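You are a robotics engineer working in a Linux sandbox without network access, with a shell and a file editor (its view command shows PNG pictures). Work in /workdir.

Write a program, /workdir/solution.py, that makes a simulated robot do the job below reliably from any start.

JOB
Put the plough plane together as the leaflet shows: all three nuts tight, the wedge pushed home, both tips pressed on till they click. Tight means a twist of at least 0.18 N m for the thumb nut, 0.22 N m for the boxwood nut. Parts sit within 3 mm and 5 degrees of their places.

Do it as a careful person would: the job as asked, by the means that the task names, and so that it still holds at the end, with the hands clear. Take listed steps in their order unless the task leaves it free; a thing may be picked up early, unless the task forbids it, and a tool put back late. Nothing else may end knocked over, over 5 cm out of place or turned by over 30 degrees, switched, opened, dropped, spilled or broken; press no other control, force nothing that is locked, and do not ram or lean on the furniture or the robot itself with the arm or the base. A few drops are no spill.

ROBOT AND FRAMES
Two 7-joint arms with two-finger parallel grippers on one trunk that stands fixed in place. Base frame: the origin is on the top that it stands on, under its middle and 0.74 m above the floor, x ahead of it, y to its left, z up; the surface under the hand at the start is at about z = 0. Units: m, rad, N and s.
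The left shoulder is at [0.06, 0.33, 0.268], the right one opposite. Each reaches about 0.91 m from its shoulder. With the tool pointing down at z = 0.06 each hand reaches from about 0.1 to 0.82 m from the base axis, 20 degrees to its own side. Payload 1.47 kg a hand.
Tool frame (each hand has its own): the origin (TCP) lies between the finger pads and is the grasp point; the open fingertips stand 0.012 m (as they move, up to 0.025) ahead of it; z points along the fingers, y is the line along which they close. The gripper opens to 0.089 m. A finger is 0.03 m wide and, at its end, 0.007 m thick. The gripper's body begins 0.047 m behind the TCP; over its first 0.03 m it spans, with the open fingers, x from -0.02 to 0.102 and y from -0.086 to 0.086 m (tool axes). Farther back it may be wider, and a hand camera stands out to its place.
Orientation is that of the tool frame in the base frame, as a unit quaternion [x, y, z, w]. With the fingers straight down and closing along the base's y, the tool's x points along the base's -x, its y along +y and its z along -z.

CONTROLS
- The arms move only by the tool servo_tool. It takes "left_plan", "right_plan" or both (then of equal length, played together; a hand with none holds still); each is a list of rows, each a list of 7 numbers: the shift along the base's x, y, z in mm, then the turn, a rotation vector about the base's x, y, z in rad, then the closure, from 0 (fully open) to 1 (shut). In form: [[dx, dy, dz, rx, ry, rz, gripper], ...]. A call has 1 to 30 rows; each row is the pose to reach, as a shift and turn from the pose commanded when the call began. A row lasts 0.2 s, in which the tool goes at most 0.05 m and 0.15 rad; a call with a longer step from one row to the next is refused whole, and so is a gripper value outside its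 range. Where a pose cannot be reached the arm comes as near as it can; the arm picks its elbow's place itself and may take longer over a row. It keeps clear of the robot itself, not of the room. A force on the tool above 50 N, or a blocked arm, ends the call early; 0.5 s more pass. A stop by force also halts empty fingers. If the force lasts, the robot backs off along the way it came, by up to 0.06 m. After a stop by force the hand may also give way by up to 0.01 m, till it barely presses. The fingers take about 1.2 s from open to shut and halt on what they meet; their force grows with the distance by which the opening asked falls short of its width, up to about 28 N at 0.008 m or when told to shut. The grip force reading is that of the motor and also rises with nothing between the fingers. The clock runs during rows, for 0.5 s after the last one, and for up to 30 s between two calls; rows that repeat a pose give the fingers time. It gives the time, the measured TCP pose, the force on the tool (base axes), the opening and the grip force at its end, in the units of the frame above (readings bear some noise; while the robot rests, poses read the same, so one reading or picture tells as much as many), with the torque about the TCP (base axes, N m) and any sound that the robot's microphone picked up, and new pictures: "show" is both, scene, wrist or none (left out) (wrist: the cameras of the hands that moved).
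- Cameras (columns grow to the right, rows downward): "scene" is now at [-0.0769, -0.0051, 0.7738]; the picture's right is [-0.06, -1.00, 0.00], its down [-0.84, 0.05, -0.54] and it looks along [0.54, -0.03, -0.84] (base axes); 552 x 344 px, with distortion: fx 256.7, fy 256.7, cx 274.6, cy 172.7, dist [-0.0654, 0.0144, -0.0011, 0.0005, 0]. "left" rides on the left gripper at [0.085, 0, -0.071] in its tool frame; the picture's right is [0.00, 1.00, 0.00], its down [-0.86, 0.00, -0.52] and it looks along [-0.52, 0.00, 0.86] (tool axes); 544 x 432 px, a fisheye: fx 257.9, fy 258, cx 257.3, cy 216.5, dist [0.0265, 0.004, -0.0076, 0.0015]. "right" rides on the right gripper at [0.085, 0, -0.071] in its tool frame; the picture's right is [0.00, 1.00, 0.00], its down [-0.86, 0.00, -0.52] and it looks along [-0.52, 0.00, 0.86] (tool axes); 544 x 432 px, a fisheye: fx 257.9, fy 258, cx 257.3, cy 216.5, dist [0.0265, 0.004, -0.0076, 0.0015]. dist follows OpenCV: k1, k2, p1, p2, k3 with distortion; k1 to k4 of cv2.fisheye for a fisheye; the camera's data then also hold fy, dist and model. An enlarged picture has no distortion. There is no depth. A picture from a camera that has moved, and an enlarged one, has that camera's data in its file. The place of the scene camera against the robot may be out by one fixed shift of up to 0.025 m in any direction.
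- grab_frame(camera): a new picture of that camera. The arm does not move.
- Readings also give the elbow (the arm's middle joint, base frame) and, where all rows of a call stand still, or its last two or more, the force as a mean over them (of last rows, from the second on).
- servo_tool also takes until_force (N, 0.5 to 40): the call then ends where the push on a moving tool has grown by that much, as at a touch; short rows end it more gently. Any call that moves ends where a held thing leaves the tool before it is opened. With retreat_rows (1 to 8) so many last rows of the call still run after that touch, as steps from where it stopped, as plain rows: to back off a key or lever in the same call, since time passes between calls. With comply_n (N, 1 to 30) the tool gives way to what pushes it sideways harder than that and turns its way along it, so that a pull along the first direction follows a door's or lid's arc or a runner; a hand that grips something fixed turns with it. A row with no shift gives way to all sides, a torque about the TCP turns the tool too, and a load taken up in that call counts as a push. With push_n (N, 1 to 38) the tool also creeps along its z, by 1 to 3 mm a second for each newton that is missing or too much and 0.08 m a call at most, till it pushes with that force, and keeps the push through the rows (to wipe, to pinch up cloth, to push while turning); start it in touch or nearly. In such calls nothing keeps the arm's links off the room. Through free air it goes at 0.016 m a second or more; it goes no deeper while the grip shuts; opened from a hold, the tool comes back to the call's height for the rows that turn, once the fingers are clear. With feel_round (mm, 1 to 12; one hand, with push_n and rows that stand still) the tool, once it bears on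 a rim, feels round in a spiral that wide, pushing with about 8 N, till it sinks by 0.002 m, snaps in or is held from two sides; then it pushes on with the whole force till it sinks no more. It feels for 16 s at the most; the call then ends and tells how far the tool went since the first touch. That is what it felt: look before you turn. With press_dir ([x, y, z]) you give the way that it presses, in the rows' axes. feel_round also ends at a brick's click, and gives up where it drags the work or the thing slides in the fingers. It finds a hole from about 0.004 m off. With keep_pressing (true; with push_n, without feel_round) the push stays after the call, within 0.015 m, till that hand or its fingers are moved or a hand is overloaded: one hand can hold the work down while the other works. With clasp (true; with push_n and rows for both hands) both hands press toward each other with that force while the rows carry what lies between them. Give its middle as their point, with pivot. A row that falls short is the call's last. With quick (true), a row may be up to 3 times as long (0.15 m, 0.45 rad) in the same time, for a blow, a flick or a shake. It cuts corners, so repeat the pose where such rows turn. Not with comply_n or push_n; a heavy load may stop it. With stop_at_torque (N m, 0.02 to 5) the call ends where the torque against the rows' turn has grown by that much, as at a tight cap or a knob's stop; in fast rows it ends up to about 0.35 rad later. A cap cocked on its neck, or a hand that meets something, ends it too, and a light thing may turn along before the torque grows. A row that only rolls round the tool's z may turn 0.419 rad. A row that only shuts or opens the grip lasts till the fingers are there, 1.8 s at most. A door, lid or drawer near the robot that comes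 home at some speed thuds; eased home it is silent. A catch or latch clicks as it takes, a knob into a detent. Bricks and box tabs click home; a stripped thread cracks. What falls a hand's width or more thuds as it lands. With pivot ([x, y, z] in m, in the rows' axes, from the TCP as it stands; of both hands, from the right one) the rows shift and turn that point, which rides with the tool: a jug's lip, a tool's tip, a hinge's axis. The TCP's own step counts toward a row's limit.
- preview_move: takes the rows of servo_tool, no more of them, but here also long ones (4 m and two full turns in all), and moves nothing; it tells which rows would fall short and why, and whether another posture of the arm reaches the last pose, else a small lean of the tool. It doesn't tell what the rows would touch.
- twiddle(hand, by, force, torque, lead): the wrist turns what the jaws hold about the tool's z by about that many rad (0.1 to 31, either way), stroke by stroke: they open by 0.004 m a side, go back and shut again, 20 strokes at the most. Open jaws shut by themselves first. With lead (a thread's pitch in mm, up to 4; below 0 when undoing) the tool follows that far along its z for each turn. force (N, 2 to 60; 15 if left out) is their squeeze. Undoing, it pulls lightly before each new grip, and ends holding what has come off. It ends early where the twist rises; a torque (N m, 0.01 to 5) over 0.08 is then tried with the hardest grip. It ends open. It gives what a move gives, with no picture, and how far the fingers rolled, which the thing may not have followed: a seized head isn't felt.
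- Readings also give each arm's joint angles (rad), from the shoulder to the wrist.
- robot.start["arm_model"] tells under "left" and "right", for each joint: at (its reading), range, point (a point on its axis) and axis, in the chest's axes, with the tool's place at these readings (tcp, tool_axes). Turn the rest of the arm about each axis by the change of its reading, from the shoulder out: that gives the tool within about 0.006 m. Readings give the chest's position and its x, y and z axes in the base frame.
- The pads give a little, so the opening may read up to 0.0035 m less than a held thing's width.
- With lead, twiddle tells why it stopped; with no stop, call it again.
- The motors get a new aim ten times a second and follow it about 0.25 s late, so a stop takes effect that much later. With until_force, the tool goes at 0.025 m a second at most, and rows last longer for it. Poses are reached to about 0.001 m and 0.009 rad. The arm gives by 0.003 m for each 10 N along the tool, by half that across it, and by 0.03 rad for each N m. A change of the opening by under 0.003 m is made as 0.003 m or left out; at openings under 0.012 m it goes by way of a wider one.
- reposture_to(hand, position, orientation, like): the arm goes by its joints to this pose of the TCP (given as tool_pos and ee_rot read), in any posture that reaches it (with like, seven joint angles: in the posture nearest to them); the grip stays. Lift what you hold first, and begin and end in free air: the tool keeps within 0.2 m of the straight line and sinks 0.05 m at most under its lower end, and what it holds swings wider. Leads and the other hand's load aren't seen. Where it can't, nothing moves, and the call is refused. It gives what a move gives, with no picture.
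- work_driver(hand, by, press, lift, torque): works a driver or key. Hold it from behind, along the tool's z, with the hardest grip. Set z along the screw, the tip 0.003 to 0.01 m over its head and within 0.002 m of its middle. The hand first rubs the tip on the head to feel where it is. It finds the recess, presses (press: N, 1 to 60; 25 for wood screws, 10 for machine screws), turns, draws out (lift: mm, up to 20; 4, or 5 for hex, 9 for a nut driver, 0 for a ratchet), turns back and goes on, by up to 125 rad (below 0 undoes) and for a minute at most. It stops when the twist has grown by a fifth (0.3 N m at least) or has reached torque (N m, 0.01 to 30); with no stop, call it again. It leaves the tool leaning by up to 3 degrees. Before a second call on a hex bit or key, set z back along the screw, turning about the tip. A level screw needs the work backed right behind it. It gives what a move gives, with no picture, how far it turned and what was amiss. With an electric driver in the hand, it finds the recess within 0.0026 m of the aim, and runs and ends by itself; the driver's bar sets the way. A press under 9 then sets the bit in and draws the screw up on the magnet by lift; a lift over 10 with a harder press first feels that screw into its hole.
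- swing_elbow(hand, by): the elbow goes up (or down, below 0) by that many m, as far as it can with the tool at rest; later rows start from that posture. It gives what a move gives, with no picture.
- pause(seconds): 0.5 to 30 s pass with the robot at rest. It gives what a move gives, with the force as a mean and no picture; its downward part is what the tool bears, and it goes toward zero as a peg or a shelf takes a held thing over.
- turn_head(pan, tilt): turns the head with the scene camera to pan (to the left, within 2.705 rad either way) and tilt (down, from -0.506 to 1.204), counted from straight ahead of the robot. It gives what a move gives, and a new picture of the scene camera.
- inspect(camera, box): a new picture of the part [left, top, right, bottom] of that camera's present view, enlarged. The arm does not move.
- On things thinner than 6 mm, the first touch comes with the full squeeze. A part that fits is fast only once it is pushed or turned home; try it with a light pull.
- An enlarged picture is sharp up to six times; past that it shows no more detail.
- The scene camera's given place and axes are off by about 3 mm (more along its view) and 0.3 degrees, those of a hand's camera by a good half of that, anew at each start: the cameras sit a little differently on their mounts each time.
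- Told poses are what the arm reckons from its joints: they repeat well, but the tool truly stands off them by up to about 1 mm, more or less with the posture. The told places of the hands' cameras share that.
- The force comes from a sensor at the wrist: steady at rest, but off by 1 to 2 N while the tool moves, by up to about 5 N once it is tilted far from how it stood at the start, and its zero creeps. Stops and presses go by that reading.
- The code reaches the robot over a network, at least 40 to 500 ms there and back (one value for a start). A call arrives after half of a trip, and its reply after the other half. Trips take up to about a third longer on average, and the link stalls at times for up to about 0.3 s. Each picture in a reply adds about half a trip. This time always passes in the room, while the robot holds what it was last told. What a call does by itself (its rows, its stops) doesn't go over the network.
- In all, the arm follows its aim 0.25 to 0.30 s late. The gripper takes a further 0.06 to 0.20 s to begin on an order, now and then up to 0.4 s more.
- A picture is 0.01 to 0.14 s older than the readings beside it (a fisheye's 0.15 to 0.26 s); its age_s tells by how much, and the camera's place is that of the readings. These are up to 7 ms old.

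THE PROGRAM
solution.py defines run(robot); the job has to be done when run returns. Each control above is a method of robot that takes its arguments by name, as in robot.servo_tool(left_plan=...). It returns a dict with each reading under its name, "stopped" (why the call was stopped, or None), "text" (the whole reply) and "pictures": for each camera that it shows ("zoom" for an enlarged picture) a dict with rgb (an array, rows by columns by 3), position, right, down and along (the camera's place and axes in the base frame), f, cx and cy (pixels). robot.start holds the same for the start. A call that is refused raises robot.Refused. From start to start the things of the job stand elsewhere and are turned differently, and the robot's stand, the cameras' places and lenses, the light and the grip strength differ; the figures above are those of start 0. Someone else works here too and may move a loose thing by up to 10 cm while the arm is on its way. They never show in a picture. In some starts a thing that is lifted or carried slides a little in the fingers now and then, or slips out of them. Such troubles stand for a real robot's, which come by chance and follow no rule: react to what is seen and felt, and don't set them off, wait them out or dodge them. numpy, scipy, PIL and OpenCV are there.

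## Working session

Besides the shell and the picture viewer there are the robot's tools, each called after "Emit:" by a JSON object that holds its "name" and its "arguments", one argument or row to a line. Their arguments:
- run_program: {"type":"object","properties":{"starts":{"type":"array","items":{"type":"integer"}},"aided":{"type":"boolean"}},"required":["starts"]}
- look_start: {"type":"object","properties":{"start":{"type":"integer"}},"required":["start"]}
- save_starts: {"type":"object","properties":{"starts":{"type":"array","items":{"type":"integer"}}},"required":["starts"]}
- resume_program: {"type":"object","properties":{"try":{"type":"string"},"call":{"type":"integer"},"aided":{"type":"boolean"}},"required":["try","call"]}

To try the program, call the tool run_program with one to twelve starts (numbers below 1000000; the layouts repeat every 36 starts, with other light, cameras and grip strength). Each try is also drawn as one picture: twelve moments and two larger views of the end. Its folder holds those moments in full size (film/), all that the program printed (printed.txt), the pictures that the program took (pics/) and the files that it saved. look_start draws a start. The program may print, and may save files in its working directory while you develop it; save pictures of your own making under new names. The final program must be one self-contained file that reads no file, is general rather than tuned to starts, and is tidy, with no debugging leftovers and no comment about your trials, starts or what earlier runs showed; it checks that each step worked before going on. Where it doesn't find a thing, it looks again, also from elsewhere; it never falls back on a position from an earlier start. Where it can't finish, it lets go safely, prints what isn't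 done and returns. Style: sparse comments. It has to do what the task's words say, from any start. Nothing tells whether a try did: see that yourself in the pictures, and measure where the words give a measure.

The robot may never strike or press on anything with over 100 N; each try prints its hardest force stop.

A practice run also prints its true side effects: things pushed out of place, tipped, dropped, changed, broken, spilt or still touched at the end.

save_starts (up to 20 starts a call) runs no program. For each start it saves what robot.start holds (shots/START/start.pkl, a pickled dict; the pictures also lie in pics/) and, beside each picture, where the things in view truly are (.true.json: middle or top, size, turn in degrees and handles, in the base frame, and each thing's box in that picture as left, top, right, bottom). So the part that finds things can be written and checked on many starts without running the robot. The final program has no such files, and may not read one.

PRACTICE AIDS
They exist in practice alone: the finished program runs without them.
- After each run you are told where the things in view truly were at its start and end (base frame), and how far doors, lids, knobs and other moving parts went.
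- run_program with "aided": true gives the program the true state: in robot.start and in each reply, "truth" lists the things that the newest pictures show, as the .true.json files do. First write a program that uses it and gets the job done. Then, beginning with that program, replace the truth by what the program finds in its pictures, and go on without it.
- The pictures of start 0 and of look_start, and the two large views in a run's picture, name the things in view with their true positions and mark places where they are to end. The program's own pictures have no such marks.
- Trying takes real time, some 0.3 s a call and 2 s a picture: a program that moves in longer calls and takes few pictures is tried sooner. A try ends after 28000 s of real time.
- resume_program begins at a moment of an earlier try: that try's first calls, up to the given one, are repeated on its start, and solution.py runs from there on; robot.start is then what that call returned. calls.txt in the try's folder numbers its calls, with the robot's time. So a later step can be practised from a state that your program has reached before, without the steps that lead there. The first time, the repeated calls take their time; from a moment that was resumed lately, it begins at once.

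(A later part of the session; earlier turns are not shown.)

```bash
cd /workdir; sed -n 1480,1880p solution.py
```

```text
        tool = rig.pose(h)
        for view in views:
            view.blockers = []
        axes = tool.m @ CAMERA.m
        seen, support = best_of(fit(views, fingertip_shape(0.0888), tool.shifted(axes[:, 2] * depth), 0.007, rise=0.003, axes=axes)
                                for depth in (0, 0.003, -0.003, 0.006, -0.006))
        if support > 0.75:
            rig.lens_error[h] = -tool.inv()(seen.p)
            self.calibrated.add(h)

    def go(self, h, options):
        """Travel to the first goal to which there is a clear way, and tell which it was."""
        rig, shoulder = self.rig, self.rig.arms[h].shoulder
        bearing = heading(self.room.fence.p - shoulder)
        for via in (None, Pose((shoulder + 0.42 * level(bearing)) * [1, 1, 0] + 0.22 * UP, pointing(bearing))):
            if via is not None and options:
                rig.travel(h, via)
            for i, (goal, then) in enumerate(options[:8]):
                legs = rig.plan(h, goal, then)
                if legs:
                    rig.travel(h, goal, then, legs)
                    return i
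        raise Awkward(f"the {h} arm has no clear way")

    def look_out(self, point):
        """Pictures of a place from well above it, with the hand that gets there best."""
        rig, options = self.rig, {}
        for h in HANDS:
            poses = [Pose(point * [1, 1, 0] + 0.2 * UP - back * level(a), pointing(a, -lean))
                     for back, lean in ((0, 0), (-0.05, 0.1), (0.15, -0.6)) for a in ROUND[::2]]
            costs = rate(rig, h, poses, OPEN) + 0.02 * np.arange(len(poses)) + (h != self.hand) * 0.3 + (h != self.free_hand) * 0.4
            options[costs.min()] = h, [(poses[i], ()) for i in np.argsort(costs) if costs[i] < np.inf]
        h, goals = options[min(options)]
        self.use(h)
        self.go(h, goals)
        spots = flat(point, heading(rig.pose(h).m[:, 0]))(grid([-.09, .09], [-.1, .1], [0]))
        return [rig.zoom(h, spot, 0.23) for spot in spots]


# ---------------------------------------------------------------- looking

NEEDED = {STOCK: 1, COLLAR: 2, NUT: 2, WASHER: 2, STOP: 1, THUMB: 1, WEDGE: 1, TIP: 2}


class Eyes(Hands):
    """Keeps the room's picture up to date."""

    def find_fence(self):
        """Find the fence with the head's camera, and set that camera right by those of the hands."""
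        rig, room = self.rig, self.room
        seen = next(filter(None, (self.spot_fence(pan) for pan in (None, 0.0, 0.5, -0.5))), None)
        if seen is None:
            raise Failed("the fence is nowhere to be seen")
        room.fence = flat(seen.p * [1, 1, 0], seen.yaw)
        fits = [fit([rig.zoom(h, room.fence.p, 0.36)], FENCE, room.fence, 0.03, 0.02) for h in HANDS]
        places = [pose.p for pose, support in fits if support > 0.55]
        if not places:
            pose, support = fit(self.look_out(room.fence.p), FENCE, room.fence, 0.03, 0.02)
            places = [pose.p if support > 0.4 else room.fence.p]
        room.fence = flat(np.mean(places, 0), seen.yaw)
        rig.lens_error["scene"] = room.fence.p - seen.p

    def spot_fence(self, pan):
        rig = self.rig
        if pan is not None:
            rig.turn_head(pan, 1.0)
        chart = Chart([rig.lens["scene"]], vec(0.45, 0, 0), 0.6, 0.004)
        for pose in chart.scan(FENCE, turns(80), chart.spots(chart.tint["red"], 0.012), 3, 0.04):
            view = rig.zoom("scene", pose.p, 0.3)
            pose = fit([view], FENCE, pose, 0.012, 0.08)[0]
            pose, support = fit([view], FENCE, pose, 0.004, 0.01, rise=0.015)
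            if support > 0.55:
                return pose

    def missing(self):
        counts = {kind: count - sum(p.kind is kind for p in self.room.parts) for kind, count in NEEDED.items()}
        return {kind: count for kind, count in counts.items() if count > 0}

    def survey(self, wide=False):
        """Look the table over with the head's camera, the arms out of the way."""
        rig, room = self.rig, self.room
        for h in (opposite(self.free_hand), self.free_hand):
            self.park(h)
        spots = grid([-.36, -.12, .12, .36], [-.55, -.18, .18, .55] if wide else [-.18, .18], [0])
        spots = flat(room.fence.p, heading(rig.lens["scene"].told.m[:, 2]))(spots)
        views = [rig.zoom("scene", spot, 0.3) for spot in spots if room.far_things(spot + 0.3 * UP) > -0.1]
        balls = rig.balls()
        if room.leaflet is None:
            chart = Chart(views, room.fence([0, 0.25, 0]), 0.75, 0.004, room.shapes(), balls)
            rests = [flat([0, 0, 0], room.fence.yaw + a) for a in np.arange(-0.3, 0.31, 0.02)]
            pose, support = fixture(chart, LEAFLET, rests, room.fence(grid(np.arange(-.3, .3, .008), np.arange(.12, .32, .008), [0])))
            room.leaflet = pose if support > 0.45 else None
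        if room.rack is None:
            chart = Chart(views, room.fence.p, 0.5, 0.0025, room.shapes(), balls)
            pose, support = fixture(chart, RACK, turns(80, [0.055, 0, 0]), chart.spots(chart.tint["red"] | chart.tint["yellow"], 0.008))
            room.rack = pose if support > 0.45 else None
        self.notice(views, room.fence.p, 0.75 if wide else 0.55, balls)

    def notice(self, views, middle, half, balls):
        """Add the missing parts that these pictures show."""
        room = self.room
        for peg in (room.rack * peg for peg in PEGS if room.rack is not None):
            if WASHER in self.missing() and all(norm(p.pose.p - peg.p) > 0.01 for p in room.parts):
                pose, support = best_of(fit([v], WASHER.shape, peg, 0.005) for v in views if v.inside(v.project(peg.p), 15))
                room.parts += [Part(WASHER, pose)] * bool(support > 0.6)
        detect(views, middle, half, self.missing(), room, balls)

    def search(self, near=None, kind=None):
        """Look from one place after another till no part of this kind, or none at all, is missing."""
        rig, room = self.rig, self.room
        away = unit((room.fence.p - rig.lens["scene"].told.p) * [1, 1, 0])
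        hidden_places = [room.fence.p + 0.17 * away, vec(0.17, 0, 0)]
        everywhere = room.fence(grid([0, -.28, .28], [.13, -.15], [0]))
        for place in [near] * (near is not None) + ["table", *hidden_places] + ["wide", *everywhere] * (kind is not None):
            if not (kind in self.missing() if kind else self.missing()):
                return
            try:
                if isinstance(place, str):
                    self.survey(place == "wide")
                else:
                    self.notice(self.look_out(place), place, 0.25, rig.balls([opposite(self.hand)]))
            except Failed as trouble:
                print(f"Could not look there: {trouble}.")

    def lose(self, part, why):
        self.room.forget(part)
        raise Missing(part, why)

    def close_look(self, part):
        """Measure a part that lies under the hand, and its neighbours."""
        rig, room, kind, h = self.rig, self.room, part.kind, self.hand
        view = rig.zoom(h, part.middle, max(0.125, 2 * kind.radius + 0.05))
        pose, support = fit([view], kind.shape, part.pose, 0.011, 0.12 * kind.spins(part.pose), others=room.shapes(part))
        if kind is STOP or room.mislaid(kind):
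            pose, support = self.lie_of(part, view, pose)
        if support < 0.45:
            self.lose(part, "is not where it was")
        part.pose, part.confirmed = pose, support > 0.6
        for other in room.parts:
            if other is not part and not other.fitted and other.distance(part.corners).min() < 0.04:
                pose, support = fit([view], other.kind.shape, other.pose, 0.006, 0.03 * other.kind.spins(other.pose), others=room.shapes(other))
                other.pose = pose if support > 0.55 else other.pose

    def lie_of(self, part, view, pose):
        """The pose of a part that may be propped up on something, or have fallen over, and its support."""
        room, kind, others = self.room, part.kind, self.room.shapes(part)
        cell = {STOCK: 0.0017, TIP: 0.0007}.get(kind, 0.0012)
        chart = Chart([view], part.middle, kind.radius + 0.075, cell, room.shapes(part, RACK, *room.parts))
        spots = part.middle * [1, 1, 0] + grid(*[np.arange(-.036, .037, 2 * cell)] * 2, [0])

        def judged(guess, loose):
            for reach in (0.004, 0.002) if loose else (0.006,):
                guess, support = fit([view], kind.shape, guess, reach, 0.12 * kind.spins(guess), 0.006 * loose, 0.2 * loose, others, whole=0.7)
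            support -= 0.7 * borrowed([view], kind.shape, guess, others)
            contact = min(room.near_things(guess(kind.corners), part, not loose).min(), room.far_things(guess(kind.corners)).min())
            return guess, support * (-0.005 - 0.002 * loose < contact < 0.02) - 0.06 * loose - 0.03 * Part(kind, guess).fallen

        guesses = [flat(pose(kind.middle) * [1, 1, 0], pose.yaw) * kind.laid(np.eye(3))] + [pose] * part.fallen
        for rests in lies(kind, cell, True) if room.mislaid(kind) else ():
            guesses += chart.scan(kind.shape, rests, spots[norm((spots - part.middle)[:, :2]) < 0.02], 3, 0.004)
        fits = [judged(guess, False) for guess in guesses]
        enough = 0.72 if kind is STOP else 0.6
        if best_of(fits)[1] < enough:
            fits += [judged(guess, True) for guess in [pose, *chart.scan(kind.shape, propped(kind), spots, 5, 0.004)]]
        if best_of(fits)[1] < enough and room.mislaid(kind):
            fits += [judged(guess, True) for guess in chart.rank(kind.shape, askew(kind), spots, 16)]
        return best_of(fits)


# ---------------------------------------------------------------- taking and carrying

class Carrier(Eyes):
    def take(self, part, choose):
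        """Pick the part up with the best of the grasps that `choose` offers."""
        rig = self.rig
        for attempt in range(4):
            options = choose()
            if not options:
                raise Failed(f"no hand can get at the {part.kind.name}")
            h, expected = options[0].hand, part.pose
            options = [g for g in options if g.hand == h]
            self.use(h)
            try:
                grasp = options[self.go(h, [(backed(part.pose * g.tool), [part.pose * g.tool]) for g in options])]
            except Awkward:
                part.balks[h] += 1
                raise
            if abs(rig.width(h) - grasp.width - SLACK) > 0.002:
                rig.grip(h, grasp.width + SLACK)
            if not blind(self.room, part, [part.pose * grasp.tool])[0]:
                self.close_look(part)
            goal = part.pose * grasp.tool
            off, angle = expected.gap(part.pose)
            if off < 0.012 and angle < 0.12 and rate(rig, h, [goal], grasp.width + SLACK, part)[0] < np.inf:
                break
        else:
            raise Failed(f"the {part.kind.name} cannot be made out")
        reply = rig.follow(h, steps(rig.pose(h), backed(goal, 0.03)) + steps(backed(goal, 0.03), goal, 0.006), until_force=6)
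        if not reply["stopped"]:
            rig.grip(h, 0)
        if not 0.75 * grasp.width - 0.002 < rig.width(h) < grasp.width + 0.003:
            rig.grip(h, max(rig.width(h) + 0.004, grasp.width + SLACK))
            rig.move(h, backed(goal))
            self.lose(part, "was not caught by the fingers")
        self.carried, self.grasp, part.held = part, grasp, True
        balls = part.kind.balls()
        rig.load[h] = np.c_[grasp.tool.inv()(balls[:, :3]), balls[:, 3]]
        rig.least_width[h] = 0.75 * grasp.width - 0.002

    def let_go(self, slack=SLACK):
        rig, h, part = self.rig, self.hand, self.carried
        part.pose, part.held = rig.pose(h) * self.grasp.tool.inv(), False
        rig.load[h], rig.least_width[h], self.carried = np.zeros((0, 4)), -1.0, None
        rig.grip(h, self.grasp.width + slack)
        return part

    def put_down(self, worth):
        """Set the part down on a free spot; `worth` tells what it would cost to take it up from there."""
        rig, room, h, grasp, kind = self.rig, self.room, self.hand, self.grasp, self.carried.kind
        lie, margin, slack = (grasp.lie, 0.05, WIDE) if grasp.lie else (Pose(), 0.028, SLACK)
        rest = lie if kind.upset(-lie.m[2]) > 0.5 else Pose()
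        lie = lie.shifted(UP * max(0, -underside(lie * grasp.tool, grasp.width + slack)))
        tool = lie * grasp.tool
        origin = rig.pose(h) * tool.inv()

        def aside(pose):
            return pose.shifted(-0.045 * bool(grasp.lie) * pose.m[:, 2] * [1, 1, 0])

        spots = room.fence(grid(np.arange(-.36, .37, .03), np.arange(-.24, .2, .03), [0]))
        spots = spots[np.argsort(0.5 * norm(spots - origin.p) + np.abs(norm(spots - rig.arms[self.free_hand].shoulder) - 0.56))]
        found, outline = [], lie(kind.corners[::len(kind.corners) // 40 + 1])
        for spot in spots:
            places = [flat(spot, origin.yaw + turn) for turn in (0, .5, -.5, 1, -1, 1.5, -1.5, 2.2, -2.2, 3)]
            points = np.array([x(outline) for x in places])
            free = (room.near_things(points, table=False).min(1) > margin) & (room.far_things(points).min(1) > margin + 0.022)
            places = [x for x, ok in zip(places, free) if ok]
            if not places or any(norm(spot - x.p) < 0.05 for _, x in found):
                continue
            costs = rate(rig, h, [x * tool for x in places], grasp.width + slack) + 0.03 * np.arange(len(places))
            found += [(0.4 * costs[i] + worth(Part(kind, places[i] * rest)), places[i]) for i in np.argsort(costs)[:2] if costs[i] < np.inf]
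            if len(found) > 15 or any(cost < 0.8 for cost, _ in found):
                break
        places = [x for _, x in sorted(found, key=lambda pair: pair[0])]
        while places:
            goals = [x * tool for x in places]
            place = places.pop(self.go(h, [(x.shifted(0.025 * UP), [x, aside(x), backed(aside(x))]) for x in goals]))
            goal = place * tool
            rig.move(h, goal.shifted(-0.001 * UP), 0.004, until_force=4)
            if (rig.pose(h).p - goal.p)[2] < 0.008:
                part = self.let_go(slack)
                part.pose = place * rest
                if grasp.lie:
                    rig.move(h, aside(rig.pose(h)), 0.008)
                rig.move(h, backed(rig.pose(h)))
                if grasp.lie:
                    room.forget(part)
                    self.search(place.p, kind)
                return
        raise Failed(f"there is no free spot for the {kind.name}")


# ---------------------------------------------------------------- the job

class Seat:
    """Where a part belongs in the fence's frame, from where it gets there, and how it is begun and finished."""

    def __init__(self, kind, place, depth, begin, finish, yaw=0.0, way=UP):
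        self.kind, self.pose, self.depth, self.way = kind, flat(place, yaw), depth, way
        self.begin, self.finish = begin, finish
        self.on_stock = kind in (STOP, THUMB, WEDGE)
        self.part = self.place = self.sweep = self.hub = None
        self.tries = self.starts = 0


class Thread:
    """How far a nut runs, its pitch, and the twists at which it is snug, just tight enough and well tight."""

    def __init__(self, run, pitch, snug, least, tight):
        self.run, self.pitch, self.snug, self.least, self.tight = run, pitch, snug, least, tight


THREADS = {THUMB: Thread(0.0062, 0.001, 0.08, 0.19, 0.25), NUT: Thread(0.0102, 0.0018, 0.1, 0.24, 0.3)}
SWEEPS = np.radians([300, 240, 210, 180, 120])
NUDGES = vec([0, 0], [1, 0], [-1, 0], [0, 1], [0, -1], [2, 0], [-2, 0], [3, 0], [-3, 0])
WEDGE_YAW = np.radians(-49.6)


class Job(Carrier):
    def __init__(self, robot):
        super().__init__(robot)
        slide, screw = (self.slide_on, self.tamp), (self.start_nut, self.tighten)

        def on_arms(kind, z, steps):
            return [Seat(kind, [x, 0, z], ARM_TOP - z, *steps) for x in (-ARM_X, ARM_X)]

        self.stock = Seat(STOCK, [0, -0.002, STOCK_SEAT], ARM_TOP - STOCK_SEAT, *slide)
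        self.seats = [*on_arms(COLLAR, COLLAR_SEAT, slide), self.stock,
                      Seat(STOP, [0, -0.004, STOCK_TOP - 0.003], 0.013, *slide),
                      Seat(THUMB, [0, -0.004, STOCK_TOP + 0.0027], 0.0073, *screw),
                      *on_arms(WASHER, STOCK_TOP, slide), *on_arms(NUT, STOCK_TOP + 0.004, screw),
                      Seat(WEDGE, [0.0259, -0.0221, STOCK_SEAT + 0.0095], 0.057, self.enter_wedge, self.drive_wedge, WEDGE_YAW, level(WEDGE_YAW)),
                      *on_arms(TIP, TIP_SEAT, (self.set_tip, self.press_tip))]

    # ------------------------------------------------------------ choosing

    def seatings(self, grasp, seat):
        """The tool's poses with the part on its seat, best first: each with its cost and the turn that a nut gets from there."""
        fence, h = self.room.fence, grasp.hand
        poses = [fence * seat.pose * flat([0, 0, 0], yaw) * grasp.tool for yaw in (ROUND if seat.kind.round else [0])]
        costs = rate(self.rig, h, [x.shifted(fence.m @ seat.way * 0.014) for x in poses], grasp.width + SLACK)
        out = [(cost, x, 0.0) for cost, x in zip(costs, poses)]
        if seat.kind in THREADS:
            bearing = heading(poses[0].p - self.rig.arms[h].shoulder)
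            out = []
            for (i, x), sweep in ((a, b) for a in enumerate(poses) for b in SWEEPS):
                ends = heading(x.m[:, 0]) - vec(0, sweep)
                clear_of_shoe = seat.kind is not THUMB or np.abs(np.cos(ends - fence.yaw)).max() < 0.53
                if clear_of_shoe and abs(wrap(ends.mean() - bearing)) + sweep / 2 < 2.9:
                    out.append((costs[i - int(sweep / 2 / ROUND[1])] + 0.1 * (SWEEPS[0] - sweep), x, sweep))
        return sorted((option for option in out if option[0] < np.inf), key=lambda option: option[0])

    def direct_grasps(self, part, seat):
        """Grasps from which the part can go straight to its seat, with their costs."""
        stances = STANCES[:1] if seat.kind in THREADS else [s for s in STANCES if abs(s[0]) <= 0.3]
        out, known = [], {}
        for cost, g in [] if part.fallen else grasps(self.rig, part, part.kind.grips, stances)[:40]:
            key = g.hand, g.stance
            if key not in known:
                known[key] = min([option[0] for option in self.seatings(g, seat)], default=np.inf)
            out.append((cost + known[key] + 0.15 * (g.hand != self.hand), g))
        return [pair for pair in sorted(out, key=lambda pair: pair[0]) if pair[0] < 2.5]

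    def shuffled(self, options, seat):
        """The grasps in the order of their costs, less strictly so after each failure."""
        return [g for _, g in sorted(options, key=lambda pair: pair[0] + 0.3 * seat.tries * self.chance.random())]

    def shelve(self, kind):
        """Put the carried part where it can well be taken for its seat."""
        seat = next(s for s in self.seats if s.kind is kind and s.part is None)

        def worth(part):
            return min([cost for cost, _ in (pinches(self.rig, part) if part.fallen else self.direct_grasps(part, seat))], default=9)

        try:
            self.put_down(worth)
        except Awkward:
            if self.rig.pose(self.hand)(self.grasp.tool.inv().p)[2] < 0.02:
                self.abandon()
            raise

    def any_grasps(self, part):
        """Grasps that do for moving a part that lies awkwardly, or in the way, to a better spot."""
        return pinches(self.rig, part) if part.fallen else grasps(self.rig, part, part.kind.grips + part.kind.rough, STANCES)

    def pick(self, seat):
        """Get a part for this seat into a hand, or at least nearer to that."""
        room, kind = self.room, seat.kind
        if not any(p.kind is kind and not p.fitted for p in room.parts):
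            self.search(kind=kind)
        loose = [p for p in room.parts if not p.fitted]
        part = min((p for p in loose if p.kind is kind), key=lambda p: norm(p.pose.p - room.fence.p), default=None)
        if part is None:
            raise Hopeless(f"no {kind.name} is to be seen")
        apart = {p: p.distance(part.corners).min() for p in loose if p is not part}
        neighbours = sorted((p for p in apart if apart[p] < 0.04), key=apart.get)
        leaning = [p for p in neighbours if apart[p] < 0.005 and p.pose.tilt > 0.06 and self.any_grasps(p)]
        direct = self.direct_grasps(part, seat)
        if direct and part.pose.tilt < 0.06 and not leaning:
            return self.take(part, lambda: self.shuffled(self.direct_grasps(part, seat), seat))
        movable = next((p for p in [*leaning, part, *neighbours] if self.any_grasps(p)), None)
        if movable is None:
            self.lose(part, "lies where no hand can get at it")
        self.take(movable, lambda: self.shuffled(self.any_grasps(movable), seat))
        self.shelve(movable.kind)

    # ------------------------------------------------------------ measuring at the seat

    def expected(self, seat):
        return (self.stock.part.pose * self.stock.pose.inv() if seat.on_stock else self.room.fence) * seat.pose

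    def locate(self, seat, view):
        """Update where the seat is, from the edges of what the part goes on."""
        room = self.room
        if seat.on_stock:
            shape, base, others = STOCK.shape, self.stock.pose, room.shapes(self.stock.part)
        elif seat.kind is STOCK:
            shape, base, others = FENCE, Pose(), room.shapes(FENCE)
        else:
            shape, base, others = POST_SHAPE, Pose(seat.pose.p * [1, 1, 0]), room.shapes(FENCE)
        guess = seat.place * seat.pose.inv() * base
        pose, support = fit([view], shape, guess, 0.0035, 0 if shape is POST_SHAPE else 0.012, others=others)
        if support > 0.35:
            seat.place = pose * base.inv() * seat.pose
        if seat.kind is THUMB:
            pose, support = fit([view], STUD, seat.place, 0.0015, others=others)
            seat.place = pose if support > 0.55 else seat.place

    def measure_hold(self, view):
        """Update how the part sits in the fingers."""
        part, tool = self.carried, self.rig.pose(self.hand)
        kind, spin, margin = part.kind, 0 if part.kind.round else 0.05, 0.2 if part.kind is TIP else 0.04
```

```bash
cd /workdir; grep -n -E "DBG|log\(|overlay|truth|open\(|pickle|checkpoint" solution.py | head; cp solution.py final_v2.py
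```

```text
1111:            image[inner > best] = np.log(cv2.remap(rgb, uv, None, cv2.INTER_LINEAR)[inner > best] + 8.0)
```

Emit:
{"name": "run_program", "arguments": {
  "starts": [232,233,234,235,236,237,238,239,240,241,242,243]
}}

```text
start 232: the program ran to its end; ended at 594 s after 275 calls; force stops 0; side effects: none; picture: runs/050_start232/film.png
truly, at the start (base frame, m): plough stock middle [0.854, 0.028, 0.02], turned -113.0 degrees; wedge middle [0.674, -0.192, 0.006], turned -67.0 degrees; depth stop middle [0.399, 0.127, 0.009], turned -86.0 degrees; spacer collar middle [0.647, -0.074, 0.006], turned -50.0 degrees; brass washer middle [0.305, 0.035, 0.019], turned -180.0 degrees; spacer collar middle [0.6, -0.17, 0.006], turned 37.0 degrees; brass washer middle [0.25, 0.035, 0.019], turned 180.0 degrees; thumb nut middle [0.333, -0.075, 0.008], turned 153.0 degrees; boxwood nut middle [0.434, -0.184, 0.008], turned -7.0 degrees; arm tip middle [0.381, 0.198, 0.009], turned -60.0 degrees; boxwood nut middle [0.549, 0.068, 0.008], turned -67.0 degrees; arm tip middle [0.531, -0.219, 0.009], turned 57.0 degrees; plough fence middle [0.5, -0.056, 0.061], turned 180.0 degrees; leaflet middle [0.511, -0.368, 0.133], turned 177.0 degrees
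truly, at the end (base frame, m): plough stock middle [0.5, -0.036, 0.07], turned -180.0 degrees; wedge middle [0.475, -0.015, 0.065], turned -50.0 degrees; depth stop middle [0.5, -0.038, 0.086], turned -180.0 degrees; brass washer middle [0.56, -0.036, 0.082], turned -165.0 degrees; spacer collar middle [0.439, -0.036, 0.044], turned 37.0 degrees; brass washer middle [0.44, -0.036, 0.082], turned -163.0 degrees; thumb nut middle [0.5, -0.031, 0.09], turned -49.0 degrees; boxwood nut middle [0.44, -0.035, 0.092], turned 147.0 degrees; arm tip middle [0.44, -0.035, 0.113], turned -90.0 degrees; boxwood nut middle [0.56, -0.035, 0.092], turned 73.0 degrees; arm tip middle [0.56, -0.035, 0.113], turned 94.0 degrees; leaflet middle [0.511, -0.368, 0.133], turned 177.0 degrees
The plough plane is assembled.

start 233: the program ran to its end; ended at 688 s after 297 calls; force stops 0; side effects: none; picture: runs/050_start233/film.png
truly, at the start (base frame, m): plough stock middle [0.228, 0.185, 0.02], turned -95.0 degrees; wedge middle [0.491, 0.168, 0.006], turned 19.0 degrees; depth stop middle [0.797, -0.013, 0.026], turned -105.0 degrees; spacer collar middle [0.098, 0.008, 0.006], turned -149.0 degrees; brass washer middle [0.695, -0.035, 0.019], turned 0.0 degrees; spacer collar middle [0.32, 0.018, 0.006], turned -74.0 degrees; brass washer middle [0.75, -0.035, 0.019], turned 0.0 degrees; thumb nut middle [0.732, 0.157, 0.008], turned -23.0 degrees; boxwood nut middle [0.413, -0.091, 0.008], turned -174.0 degrees; arm tip middle [0.738, -0.093, 0.009], turned 162.0 degrees; boxwood nut middle [0.507, -0.056, 0.008], turned 152.0 degrees; arm tip middle [0.57, -0.081, 0.009], turned -43.0 degrees; leaflet middle [0.499, 0.35, 0.133], turned 0.0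 degrees; plough fence middle [0.5, 0.056, 0.061], turned 0.0 degrees
truly, at the end (base frame, m): plough stock middle [0.499, 0.035, 0.07], turned 0.0 degrees; wedge middle [0.524, 0.015, 0.065], turned 130.0 degrees; depth stop middle [0.499, 0.038, 0.086], turned -1.0 degrees; spacer collar middle [0.559, 0.035, 0.044], turned 165.0 degrees; spacer collar middle [0.44, 0.035, 0.044], turned -90.0 degrees; brass washer middle [0.559, 0.035, 0.082], turned 0.0 degrees; thumb nut middle [0.499, 0.031, 0.09], turned 93.0 degrees; boxwood nut middle [0.559, 0.035, 0.092], turned -31.0 degrees; arm tip middle [0.559, 0.035, 0.113], turned 177.0 degrees; boxwood nut middle [0.439, 0.035, 0.092], turned -54.0 degrees; arm tip middle [0.439, 0.035, 0.113], turned -43.0 degrees; leaflet middle [0.499, 0.35, 0.133], turned 0.0 degrees
With the wedge: the part slipped out of the fingers.
The plough plane is assembled.

start 234: the program ran to its end; ended at 675 s after 290 calls; force stops 0; side effects: none; picture: runs/050_start234/film.png
truly, at the start (base frame, m): plough stock middle [0.841, 0.084, 0.02], turned 24.0 degrees; wedge middle [0.777, -0.062, 0.006], turned -14.0 degrees; depth stop middle [0.486, 0.108, 0.009], turned 110.0 degrees; spacer collar middle [0.699, -0.172, 0.006], turned -19.0 degrees; brass washer middle [0.305, 0.035, 0.019], turned -180.0 degrees; spacer collar middle [0.577, 0.193, 0.006], turned 15.0 degrees; brass washer middle [0.25, 0.035, 0.019], turned -180.0 degrees; thumb nut middle [0.372, -0.128, 0.008], turned 83.0 degrees; boxwood nut middle [0.276, -0.121, 0.008], turned 91.0 degrees; arm tip middle [0.606, 0.021, 0.009], turned -116.0 degrees; boxwood nut middle [0.301, 0.125, 0.008], turned 42.0 degrees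; arm tip middle [0.385, 0.021, 0.009], turned -143.0 degrees; leaflet middle [0.451, -0.363, 0.133], turned -176.0 degrees; plough fence middle [0.5, -0.056, 0.061], turned -180.0 degrees
truly, at the end (base frame, m): plough stock middle [0.499, -0.035, 0.07], turned 180.0 degrees; wedge middle [0.474, -0.015, 0.065], turned -50.0 degrees; depth stop middle [0.499, -0.038, 0.086], turned 180.0 degrees; brass washer middle [0.559, -0.035, 0.082], turned -165.0 degrees; spacer collar middle [0.44, -0.035, 0.044], turned -15.0 degrees; brass washer middle [0.439, -0.035, 0.082], turned -164.0 degrees; thumb nut middle [0.499, -0.031, 0.09], turned -56.0 degrees; boxwood nut middle [0.559, -0.035, 0.092], turned -98.0 degrees; arm tip middle [0.559, -0.035, 0.113], turned -56.0 degrees; boxwood nut middle [0.439, -0.035, 0.092], turned -178.0 degrees; arm tip middle [0.439, -0.035, 0.113], turned -98.0 degrees; leaflet middle [0.451, -0.363, 0.133], turned -176.0 degrees
With the stock: the stock was not caught by the fingers.
With the thumb nut: the thumb nut is not where it was.
The plough plane is assembled.

start 235: the program ran to its end; ended at 610 s after 272 calls; force stops 0; side effects: none; picture: runs/050_start235/film.png
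truly, at the start (base frame, m): plough stock middle [0.724, 0.016, 0.02], turned 119.0 degrees; wedge middle [0.701, -0.189, 0.006], turned -59.0 degrees; depth stop middle [0.149, 0.118, 0.009], turned 153.0 degrees; spacer collar middle [0.596, -0.186, 0.006], turned -88.0 degrees; brass washer middle [0.305, 0.035, 0.019], turned -180.0 degrees; spacer collar middle [0.448, 0.1, 0.006], turned 91.0 degrees; brass washer middle [0.25, 0.035, 0.019], turned 180.0 degrees; thumb nut middle [0.263, -0.162, 0.008], turned 12.0 degrees; boxwood nut middle [0.363, -0.195, 0.008], turned 126.0 degrees; arm tip middle [0.272, -0.093, 0.009], turned -116.0 degrees; boxwood nut middle [0.377, 0.048, 0.008], turned 18.0 degrees; arm tip middle [0.457, -0.145, 0.009], turned -22.0 degrees; leaflet middle [0.459, -0.373, 0.133], turned 180.0 degrees; plough fence middle [0.5, -0.056, 0.061], turned 180.0 degrees
truly, at the end (base frame, m): plough stock middle [0.5, -0.036, 0.07], turned -180.0 degrees; wedge middle [0.475, -0.015, 0.065], turned -50.0 degrees; depth stop middle [0.5, -0.038, 0.086], turned -180.0 degrees; spacer collar middle [0.44, -0.036, 0.044], turned -88.0 degrees; brass washer middle [0.56, -0.036, 0.082], turned -165.0 degrees; spacer collar middle [0.56, -0.036, 0.044], turned 90.0 degrees; brass washer middle [0.439, -0.036, 0.082], turned -169.0 degrees; thumb nut middle [0.499, -0.032, 0.09], turned 172.0 degrees; boxwood nut middle [0.44, -0.036, 0.092], turned -94.0 degrees; arm tip middle [0.44, -0.036, 0.113], turned -101.0 degrees; boxwood nut middle [0.56, -0.036, 0.092], turned 158.0 degrees; arm tip middle [0.56, -0.036, 0.113], turned -7.0 degrees; leaflet middle [0.459, -0.373, 0.133], turned 180.0 degrees
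The plough plane is assembled.

start 236: the program ran to its end; ended at 643 s after 271 calls; force stops 0; side effects: none; picture: runs/050_start236/film.png
truly, at the start (base frame, m): plough stock middle [0.582, 0.108, 0.02], turned -73.0 degrees; wedge middle [0.489, -0.171, 0.006], turned -59.0 degrees; depth stop middle [0.242, 0.129, 0.009], turned -57.0 degrees; spacer collar middle [0.717, 0.028, 0.006], turned 40.0 degrees; brass washer middle [0.305, 0.035, 0.019], turned -180.0 degrees; spacer collar middle [0.808, -0.047, 0.006], turned 175.0 degrees; brass washer middle [0.25, 0.035, 0.019], turned 180.0 degrees; thumb nut middle [0.252, -0.052, 0.008], turned -177.0 degrees; boxwood nut middle [0.44, 0.096, 0.008], turned 121.0 degrees; arm tip middle [0.265, -0.232, 0.009], turned -41.0 degrees; boxwood nut middle [0.59, -0.145, 0.008], turned -98.0 degrees; arm tip middle [0.174, -0.088, 0.009], turned -166.0 degrees; plough fence middle [0.5, -0.056, 0.061], turned 180.0 degrees; leaflet middle [0.51, -0.365, 0.133], turned -180.0 degrees
truly, at the end (base frame, m): plough stock middle [0.501, -0.036, 0.07], turned -180.0 degrees; wedge middle [0.476, -0.016, 0.065], turned -50.0 degrees; depth stop middle [0.501, -0.039, 0.086], turned -179.0 degrees; spacer collar middle [0.561, -0.035, 0.044], turned 40.0 degrees; brass washer middle [0.56, -0.036, 0.082], turned -165.0 degrees; brass washer middle [0.441, -0.036, 0.082], turned -164.0 degrees; thumb nut middle [0.501, -0.032, 0.09], turned -15.0 degrees; boxwood nut middle [0.441, -0.036, 0.092], turned -113.0 degrees; arm tip middle [0.561, -0.036, 0.113], turned 49.0 degrees; boxwood nut middle [0.561, -0.036, 0.092], turned 89.0 degrees; arm tip middle [0.441, -0.036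, 0.113], turned -136.0 degrees; leaflet middle [0.51, -0.365, 0.133], turned -180.0 degrees
The plough plane is assembled.

start 237: the program ran to its end; ended at 701 s after 370 calls; force stops 0; side effects: none; picture: runs/050_start237/film.png
truly, at the start (base frame, m): plough stock middle [0.743, -0.116, 0.02], turned 104.0 degrees; wedge middle [0.302, -0.204, 0.006], turned -131.0 degrees; depth stop middle [0.328, 0.026, 0.009], turned -37.0 degrees; spacer collar middle [0.556, 0.02, 0.006], turned -92.0 degrees; brass washer middle [0.205, 0.035, 0.019], turned -180.0 degrees; spacer collar middle [0.564, 0.243, 0.006], turned 158.0 degrees; brass washer middle [0.15, 0.035, 0.019], turned 180.0 degrees; thumb nut middle [0.21, -0.196, 0.008], turned -38.0 degrees; boxwood nut middle [0.223, -0.108, 0.008], turned 171.0 degrees; arm tip middle [0.246, -0.021, 0.009], turned 107.0 degrees; boxwood nut middle [0.051, 0.112, 0.008], turned -35.0 degrees; arm tip middle [0.155, -0.291, 0.009], turned 37.0 degrees; leaflet middle [0.467, -0.372, 0.133], turned -178.0 degrees; plough fence middle [0.4, -0.056, 0.061], turned 180.0 degrees
truly, at the end (base frame, m): plough stock middle [0.399, -0.036, 0.07], turned -180.0 degrees; wedge middle [0.374, -0.015, 0.065], turned -50.0 degrees; depth stop middle [0.399, -0.039, 0.086], turned 179.0 degrees; spacer collar middle [0.459, -0.036, 0.044], turned -109.0 degrees; brass washer middle [0.459, -0.036, 0.082], turned -164.0 degrees; spacer collar middle [0.339, -0.036, 0.044], turned 129.0 degrees; brass washer middle [0.339, -0.036, 0.082], turned 164.0 degrees; thumb nut middle [0.399, -0.032, 0.09], turned 110.0 degrees; boxwood nut middle [0.459, -0.036, 0.092], turned -18.0 degrees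; arm tip middle [0.459, -0.036, 0.113], turned 107.0 degrees; boxwood nut middle [0.339, -0.036, 0.092], turned 62.0 degrees; arm tip middle [0.339, -0.036, 0.113], turned 67.0 degrees; leaflet middle [0.467, -0.372, 0.133], turned -178.0 degrees
The plough plane is assembled.

start 238: the program ran to its end; ended at 630 s after 290 calls; force stops 0; side effects: none; picture: runs/050_start238/film.png
truly, at the start (base frame, m): plough stock middle [0.715, 0.113, 0.02], turned 85.0 degrees; wedge middle [0.606, 0.114, 0.006], turned 79.0 degrees; depth stop middle [0.376, -0.145, 0.009], turned 150.0 degrees; spacer collar middle [0.833, -0.048, 0.006], turned 105.0 degrees; brass washer middle [0.305, 0.035, 0.019], turned -180.0 degrees; spacer collar middle [0.516, 0.097, 0.006], turned 4.0 degrees; brass washer middle [0.25, 0.035, 0.019], turned -180.0 degrees; thumb nut middle [0.337, 0.159, 0.008], turned 168.0 degrees; boxwood nut middle [0.218, -0.155, 0.008], turned -17.0 degrees; arm tip middle [0.08, -0.128, 0.009], turned 82.0 degrees; boxwood nut middle [0.468, -0.141, 0.008], turned 12.0 degrees; arm tip middle [0.559, -0.151, 0.009], turned -146.0 degrees; leaflet middle [0.528, -0.343, 0.133], turned -172.0 degrees; plough fence middle [0.5, -0.056, 0.061], turned -180.0 degrees
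truly, at the end (base frame, m): plough stock middle [0.5, -0.036, 0.07], turned -180.0 degrees; wedge middle [0.475, -0.015, 0.065], turned -50.0 degrees; depth stop middle [0.5, -0.038, 0.086], turned 180.0 degrees; spacer collar middle [0.44, -0.036, 0.044], turned 113.0 degrees; brass washer middle [0.56, -0.035, 0.082], turned -165.0 degrees; spacer collar middle [0.56, -0.036, 0.044], turned 4.0 degrees; brass washer middle [0.44, -0.035, 0.082], turned -165.0 degrees; thumb nut middle [0.5, -0.032, 0.09], turned -59.0 degrees; boxwood nut middle [0.44, -0.035, 0.092], turned 154.0 degrees; arm tip middle [0.44, -0.035, 0.113], turned 158.0 degrees; boxwood nut middle [0.56, -0.035, 0.092], turned -159.0 degrees; arm tip middle [0.56, -0.035, 0.113], turned -131.0 degrees; leaflet middle [0.528, -0.343, 0.133], turned -172.0 degrees
With the boxwood nut: the boxwood nut does not get down to the thread.
With the boxwood nut: the boxwood nut has shifted in the fingers.
The plough plane is assembled.

start 239: the program ran to its end; ended at 610 s after 263 calls; force stops 0; side effects: none; picture: runs/050_start239/film.png
truly, at the start (base frame, m): plough stock middle [0.806, 0.009, 0.02], turned 100.0 degrees; wedge middle [0.433, 0.056, 0.006], turned -111.0 degrees; depth stop middle [0.316, -0.106, 0.009], turned -113.0 degrees; spacer collar middle [0.453, -0.201, 0.006], turned -62.0 degrees; brass washer middle [0.305, 0.035, 0.019], turned -180.0 degrees; spacer collar middle [0.587, 0.104, 0.006], turned -21.0 degrees; brass washer middle [0.25, 0.035, 0.019], turned 180.0 degrees; thumb nut middle [0.243, -0.131, 0.008], turned -69.0 degrees; boxwood nut middle [0.389, 0.162, 0.008], turned 70.0 degrees; arm tip middle [0.376,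 -0.143, 0.009], turned -73.0 degrees; boxwood nut middle [0.175, -0.127, 0.008], turned 45.0 degrees; arm tip middle [0.161, -0.04, 0.009], turned -35.0 degrees; leaflet middle [0.519, -0.371, 0.133], turned -177.0 degrees; plough fence middle [0.5, -0.056, 0.061], turned 180.0 degrees
truly, at the end (base frame, m): plough stock middle [0.501, -0.036, 0.07], turned -180.0 degrees; wedge middle [0.476, -0.016, 0.065], turned -50.0 degrees; depth stop middle [0.501, -0.038, 0.086], turned 180.0 degrees; spacer collar middle [0.44, -0.036, 0.044], turned -67.0 degrees; brass washer middle [0.561, -0.036, 0.082], turned -165.0 degrees; spacer collar middle [0.561, -0.036, 0.044], turned -21.0 degrees; brass washer middle [0.44, -0.036, 0.082], turned -164.0 degrees; thumb nut middle [0.501, -0.032, 0.09], turned 109.0 degrees; boxwood nut middle [0.56, -0.036, 0.092], turned -149.0 degrees; arm tip middle [0.56, -0.036, 0.113], turned -44.0 degrees; boxwood nut middle [0.44, -0.036, 0.092], turned -144.0 degrees; arm tip middle [0.44, -0.036, 0.113], turned -21.0 degrees; leaflet middle [0.519, -0.371, 0.133], turned -177.0 degrees
The plough plane is assembled.

start 240: the program ran to its end; ended at 636 s after 278 calls; force stops 0; side effects: none; picture: runs/050_start240/film.png
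truly, at the start (base frame, m): plough stock middle [0.471, 0.409, 0.02], turned 54.0 degrees; wedge middle [0.578, 0.314, 0.006], turned 178.0 degrees; depth stop middle [0.258, 0.247, 0.009], turned -64.0 degrees; spacer collar middle [0.531, 0.162, 0.006], turned -35.0 degrees; brass washer middle [0.191, 0.099, 0.019], turned -135.0 degrees; spacer collar middle [0.526, 0.079, 0.006], turned -61.0 degrees; brass washer middle [0.152, 0.06, 0.019], turned -135.0 degrees; thumb nut middle [0.28, -0.079, 0.008], turned 164.0 degrees; boxwood nut middle [0.034, 0.108, 0.008], turned -121.0 degrees; arm tip middle [0.216, 0.211, 0.009], turned -58.0 degrees; boxwood nut middle [0.312, 0.048, 0.008], turned 71.0 degrees; arm tip middle [0.289, 0.195, 0.009], turned -164.0 degrees; plough fence middle [0.393, 0.173, 0.061], turned -135.0 degrees; leaflet middle [0.591, -0.052, 0.133], turned -135.0 degrees
truly, at the end (base frame, m): plough stock middle [0.379, 0.187, 0.07], turned -135.0 degrees; wedge middle [0.347, 0.184, 0.065], turned -5.0 degrees; depth stop middle [0.381, 0.186, 0.086], turned -134.0 degrees; spacer collar middle [0.422, 0.23, 0.044], turned -21.0 degrees; brass washer middle [0.422, 0.23, 0.082], turned -148.0 degrees; spacer collar middle [0.337, 0.145, 0.044], turned -131.0 degrees; brass washer middle [0.337, 0.145, 0.082], turned -148.0 degrees; thumb nut middle [0.376, 0.19, 0.09], turned -95.0 degrees; boxwood nut middle [0.337, 0.145, 0.092], turned -24.0 degrees; arm tip middle [0.337, 0.145, 0.113], turned -73.0 degrees; boxwood nut middle [0.422, 0.23, 0.092], turned -132.0 degrees; arm tip middle [0.422, 0.23, 0.113], turned 92.0 degrees
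With the spacer collar: the part slipped out of the fingers.
The plough plane is assembled.

start 241: the program ran to its end; ended at 629 s after 277 calls; force stops 0; side effects: none; picture: runs/050_start241/film.png
truly, at the start (base frame, m): plough stock middle [0.861, 0.005, 0.02], turned -28.0 degrees; wedge middle [0.652, -0.154, 0.006], turned -79.0 degrees; depth stop middle [0.367, 0.022, 0.009], turned 107.0 degrees; spacer collar middle [0.532, 0.082, 0.006], turned -81.0 degrees; brass washer middle [0.305, 0.035, 0.019], turned -180.0 degrees; spacer collar middle [0.712, -0.096, 0.006], turned 65.0 degrees; brass washer middle [0.25, 0.035, 0.019], turned 180.0 degrees; thumb nut middle [0.183, -0.049, 0.008], turned 112.0 degrees; boxwood nut middle [0.461, -0.204, 0.008], turned -169.0 degrees; arm tip middle [0.32, -0.189, 0.009], turned 120.0 degrees; boxwood nut middle [0.214, -0.246, 0.008], turned 70.0 degrees; arm tip middle [0.532, 0.024, 0.009], turned 37.0 degrees; leaflet middle [0.535, -0.372, 0.133], turned -179.0 degrees; plough fence middle [0.5, -0.056, 0.061], turned 180.0 degrees
truly, at the end (base frame, m): plough stock middle [0.5, -0.036, 0.07], turned -180.0 degrees; wedge middle [0.475, -0.016, 0.065], turned -50.0 degrees; depth stop middle [0.5, -0.038, 0.086], turned -180.0 degrees; spacer collar middle [0.561, -0.036, 0.044], turned -76.0 degrees; brass washer middle [0.561, -0.036, 0.082], turned -165.0 degrees; spacer collar middle [0.441, -0.036, 0.044], turned 49.0 degrees; brass washer middle [0.441, -0.035, 0.082], turned -165.0 degrees; thumb nut middle [0.5, -0.032, 0.09], turned -72.0 degrees; boxwood nut middle [0.56, -0.036, 0.092], turned -28.0 degrees; arm tip middle [0.44, -0.036, 0.113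], turned 134.0 degrees; boxwood nut middle [0.44, -0.036, 0.092], turned -90.0 degrees; arm tip middle [0.56, -0.036, 0.113], turned -83.0 degrees; leaflet middle [0.535, -0.372, 0.133], turned -179.0 degrees
The plough plane is assembled.

start 242: the program ran to its end; ended at 665 s after 276 calls; force stops 0; side effects: none; picture: runs/050_start242/film.png
truly, at the start (base frame, m): plough stock middle [0.312, -0.112, 0.02], turned 178.0 degrees; wedge middle [0.146, 0.051, 0.006], turned 88.0 degrees; depth stop middle [0.508, -0.123, 0.009], turned 150.0 degrees; spacer collar middle [0.19, -0.218, 0.006], turned -34.0 degrees; brass washer middle [0.595, -0.035, 0.019], turned 0.0 degrees; spacer collar middle [0.254, 0.112, 0.006], turned 146.0 degrees; brass washer middle [0.65, -0.035, 0.019], turned 0.0 degrees; thumb nut middle [0.581, 0.034, 0.008], turned -135.0 degrees; boxwood nut middle [0.452, 0.165, 0.008], turned 47.0 degrees; arm tip middle [0.753, 0.066, 0.009], turned -168.0 degrees; boxwood nut middle [0.658, 0.052, 0.008], turned -165.0 degrees; arm tip middle [0.547, 0.155, 0.009], turned 114.0 degrees; plough fence middle [0.4, 0.056, 0.061], turned 0.0 degrees; leaflet middle [0.397, 0.364, 0.133], turned 4.0 degrees
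truly, at the end (base frame, m): plough stock middle [0.399, 0.036, 0.07], turned 0.0 degrees; wedge middle [0.424, 0.015, 0.065], turned 130.0 degrees; depth stop middle [0.399, 0.038, 0.086], turned 0.0 degrees; spacer collar middle [0.46, 0.036, 0.044], turned -34.0 degrees; brass washer middle [0.34, 0.036, 0.082], turned 16.0 degrees; spacer collar middle [0.34, 0.036, 0.044], turned -154.0 degrees; brass washer middle [0.459, 0.035, 0.082], turned 23.0 degrees; thumb nut middle [0.399, 0.031, 0.09], turned -64.0 degrees; boxwood nut middle [0.339, 0.036, 0.092], turned -172.0 degrees; arm tip middle [0.459, 0.036, 0.113], turned 177.0 degrees; boxwood nut middle [0.459, 0.036, 0.092], turned -10.0 degrees; arm tip middle [0.339, 0.036, 0.113], turned 114.0 degrees; leaflet middle [0.397, 0.364, 0.133], turned 4.0 degrees
The plough plane is assembled.

start 243: the program ran to its end; ended at 761 s after 305 calls; force stops 0; side effects: none; picture: runs/050_start243/film.png
truly, at the start (base frame, m): plough stock middle [0.75, 0.138, 0.02], turned 6.0 degrees; wedge middle [0.559, -0.163, 0.006], turned -12.0 degrees; depth stop middle [0.272, -0.179, 0.009], turned -115.0 degrees; spacer collar middle [0.614, 0.039, 0.006], turned -108.0 degrees; brass washer middle [0.305, 0.035, 0.019], turned -180.0 degrees; spacer collar middle [0.776, -0.052, 0.006], turned 60.0 degrees; brass washer middle [0.25, 0.035, 0.019], turned 180.0 degrees; thumb nut middle [0.366, -0.166, 0.008], turned -81.0 degrees; boxwood nut middle [0.174, 0.122, 0.008], turned -89.0 degrees; arm tip middle [0.451, -0.166, 0.009], turned -113.0 degrees; boxwood nut middle [0.22, -0.027, 0.008], turned -153.0 degrees; arm tip middle [0.379, 0.02, 0.009], turned 176.0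 degrees; leaflet middle [0.495, -0.342, 0.133], turned -177.0 degrees; plough fence middle [0.5, -0.056, 0.061], turned 180.0 degrees
truly, at the end (base frame, m): plough stock middle [0.5, -0.036, 0.07], turned -180.0 degrees; wedge middle [0.475, -0.015, 0.065], turned -50.0 degrees; depth stop middle [0.5, -0.039, 0.086], turned 180.0 degrees; spacer collar middle [0.56, -0.036, 0.044], turned -94.0 degrees; brass washer middle [0.559, -0.036, 0.082], turned -165.0 degrees; spacer collar middle [0.44, -0.036, 0.044], turned 90.0 degrees; brass washer middle [0.44, -0.036, 0.082], turned -153.0 degrees; thumb nut middle [0.5, -0.032, 0.09], turned 77.0 degrees; boxwood nut middle [0.44, -0.036, 0.092], turned 67.0 degrees; arm tip middle [0.44, -0.036, 0.113], turned -113.0 degrees; boxwood nut middle [0.56, -0.036, 0.092], turned 33.0 degrees; arm tip middle [0.56, -0.036, 0.113], turned -139.0 degrees; leaflet middle [0.495, -0.342, 0.133], turned -177.0 degrees
With the stock: the stock is not where it was.
The plough plane is assembled.
```

```bash
cd /workdir; ls runs/050_start232 runs/050_start232/film | head -40; head -c 1500 runs/050_start232/calls.txt; cat runs/050_start238/printed.txt
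```

```text
runs/050_start232:
calls.txt
film
film.png
pics
printed.txt
solution.py

runs/050_start232/film:
00_0s.png
01_48s.png
02_71s.png
03_98s.png
04_124s.png
05_161s.png
06_204s.png
07_257s.png
08_321s.png
09_406s.png
10_505s.png
11_594s.png
1 1.9 s inspect
2 2.6 s inspect
3 3.0 s inspect
4 8.5 s servo_tool
5 9.9 s servo_tool
6 15.0 s servo_tool
7 17.4 s servo_tool
8 17.5 s inspect
9 17.6 s inspect
10 17.8 s inspect
11 17.9 s inspect
12 18.0 s inspect
13 18.1 s inspect
14 18.2 s inspect
15 18.4 s inspect
16 42.2 s inspect
17 42.3 s inspect
18 47.6 s servo_tool
19 49.0 s servo_tool
20 49.1 s inspect
21 51.7 s servo_tool
22 53.1 s servo_tool
23 56.4 s servo_tool
24 56.5 s inspect
25 56.9 s inspect
26 58.3 s servo_tool
27 60.1 s servo_tool
28 63.5 s servo_tool
29 65.2 s servo_tool
30 66.5 s servo_tool
31 66.7 s inspect
32 70.8 s servo_tool
33 70.8 s inspect
34 73.6 s servo_tool
35 74.8 s servo_tool
36 77.7 s servo_tool
37 77.8 s inspect
38 79.3 s servo_tool
39 81.1 s servo_tool
40 84.5 s servo_tool
41 86.1 s servo_tool
42 87.3 s servo_tool
43 87.4 s inspect
44 92.3 s servo_tool
45 93.7 s servo_tool
46 93.8 s inspect
47 96.4 s servo_tool
48 97.8 s servo_tool
49 101.6 s servo_tool
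50 104.0 s servo_tool
51 105.6 s servo_tool
52 106.6 s servo_tool
53 110.9 s servo_tool
54 112.3 s servo_tool
55 112.4 s inspect
56 115.0 s servo_tool
57 117.1 s servo_tool
58 120.4 s servo_tool
59 120.5 s inspect
60 121.8 s servo_tool
61 123.6 s servo_tool
62 126.4 s servo_tool
63 128.0 s servo_tool
64 129.1 s servo_tool
65 129.1 s inspect
66 132.2 s servo_tool
67 132.3 s inspect
68 135.1 s servo_tool
69 136.8 s servo_tool
70 141.0 s servo_tool
71 141.1 s inspect
72 142.5 s servo_tool
73 143.9 s servo_tool
74 145.2 s servo_tool
75 146.4 s sWith the boxwood nut: the boxwood nut does not get down to the thread.
With the boxwood nut: the boxwood nut has shifted in the fingers.
The plough plane is assembled.
```

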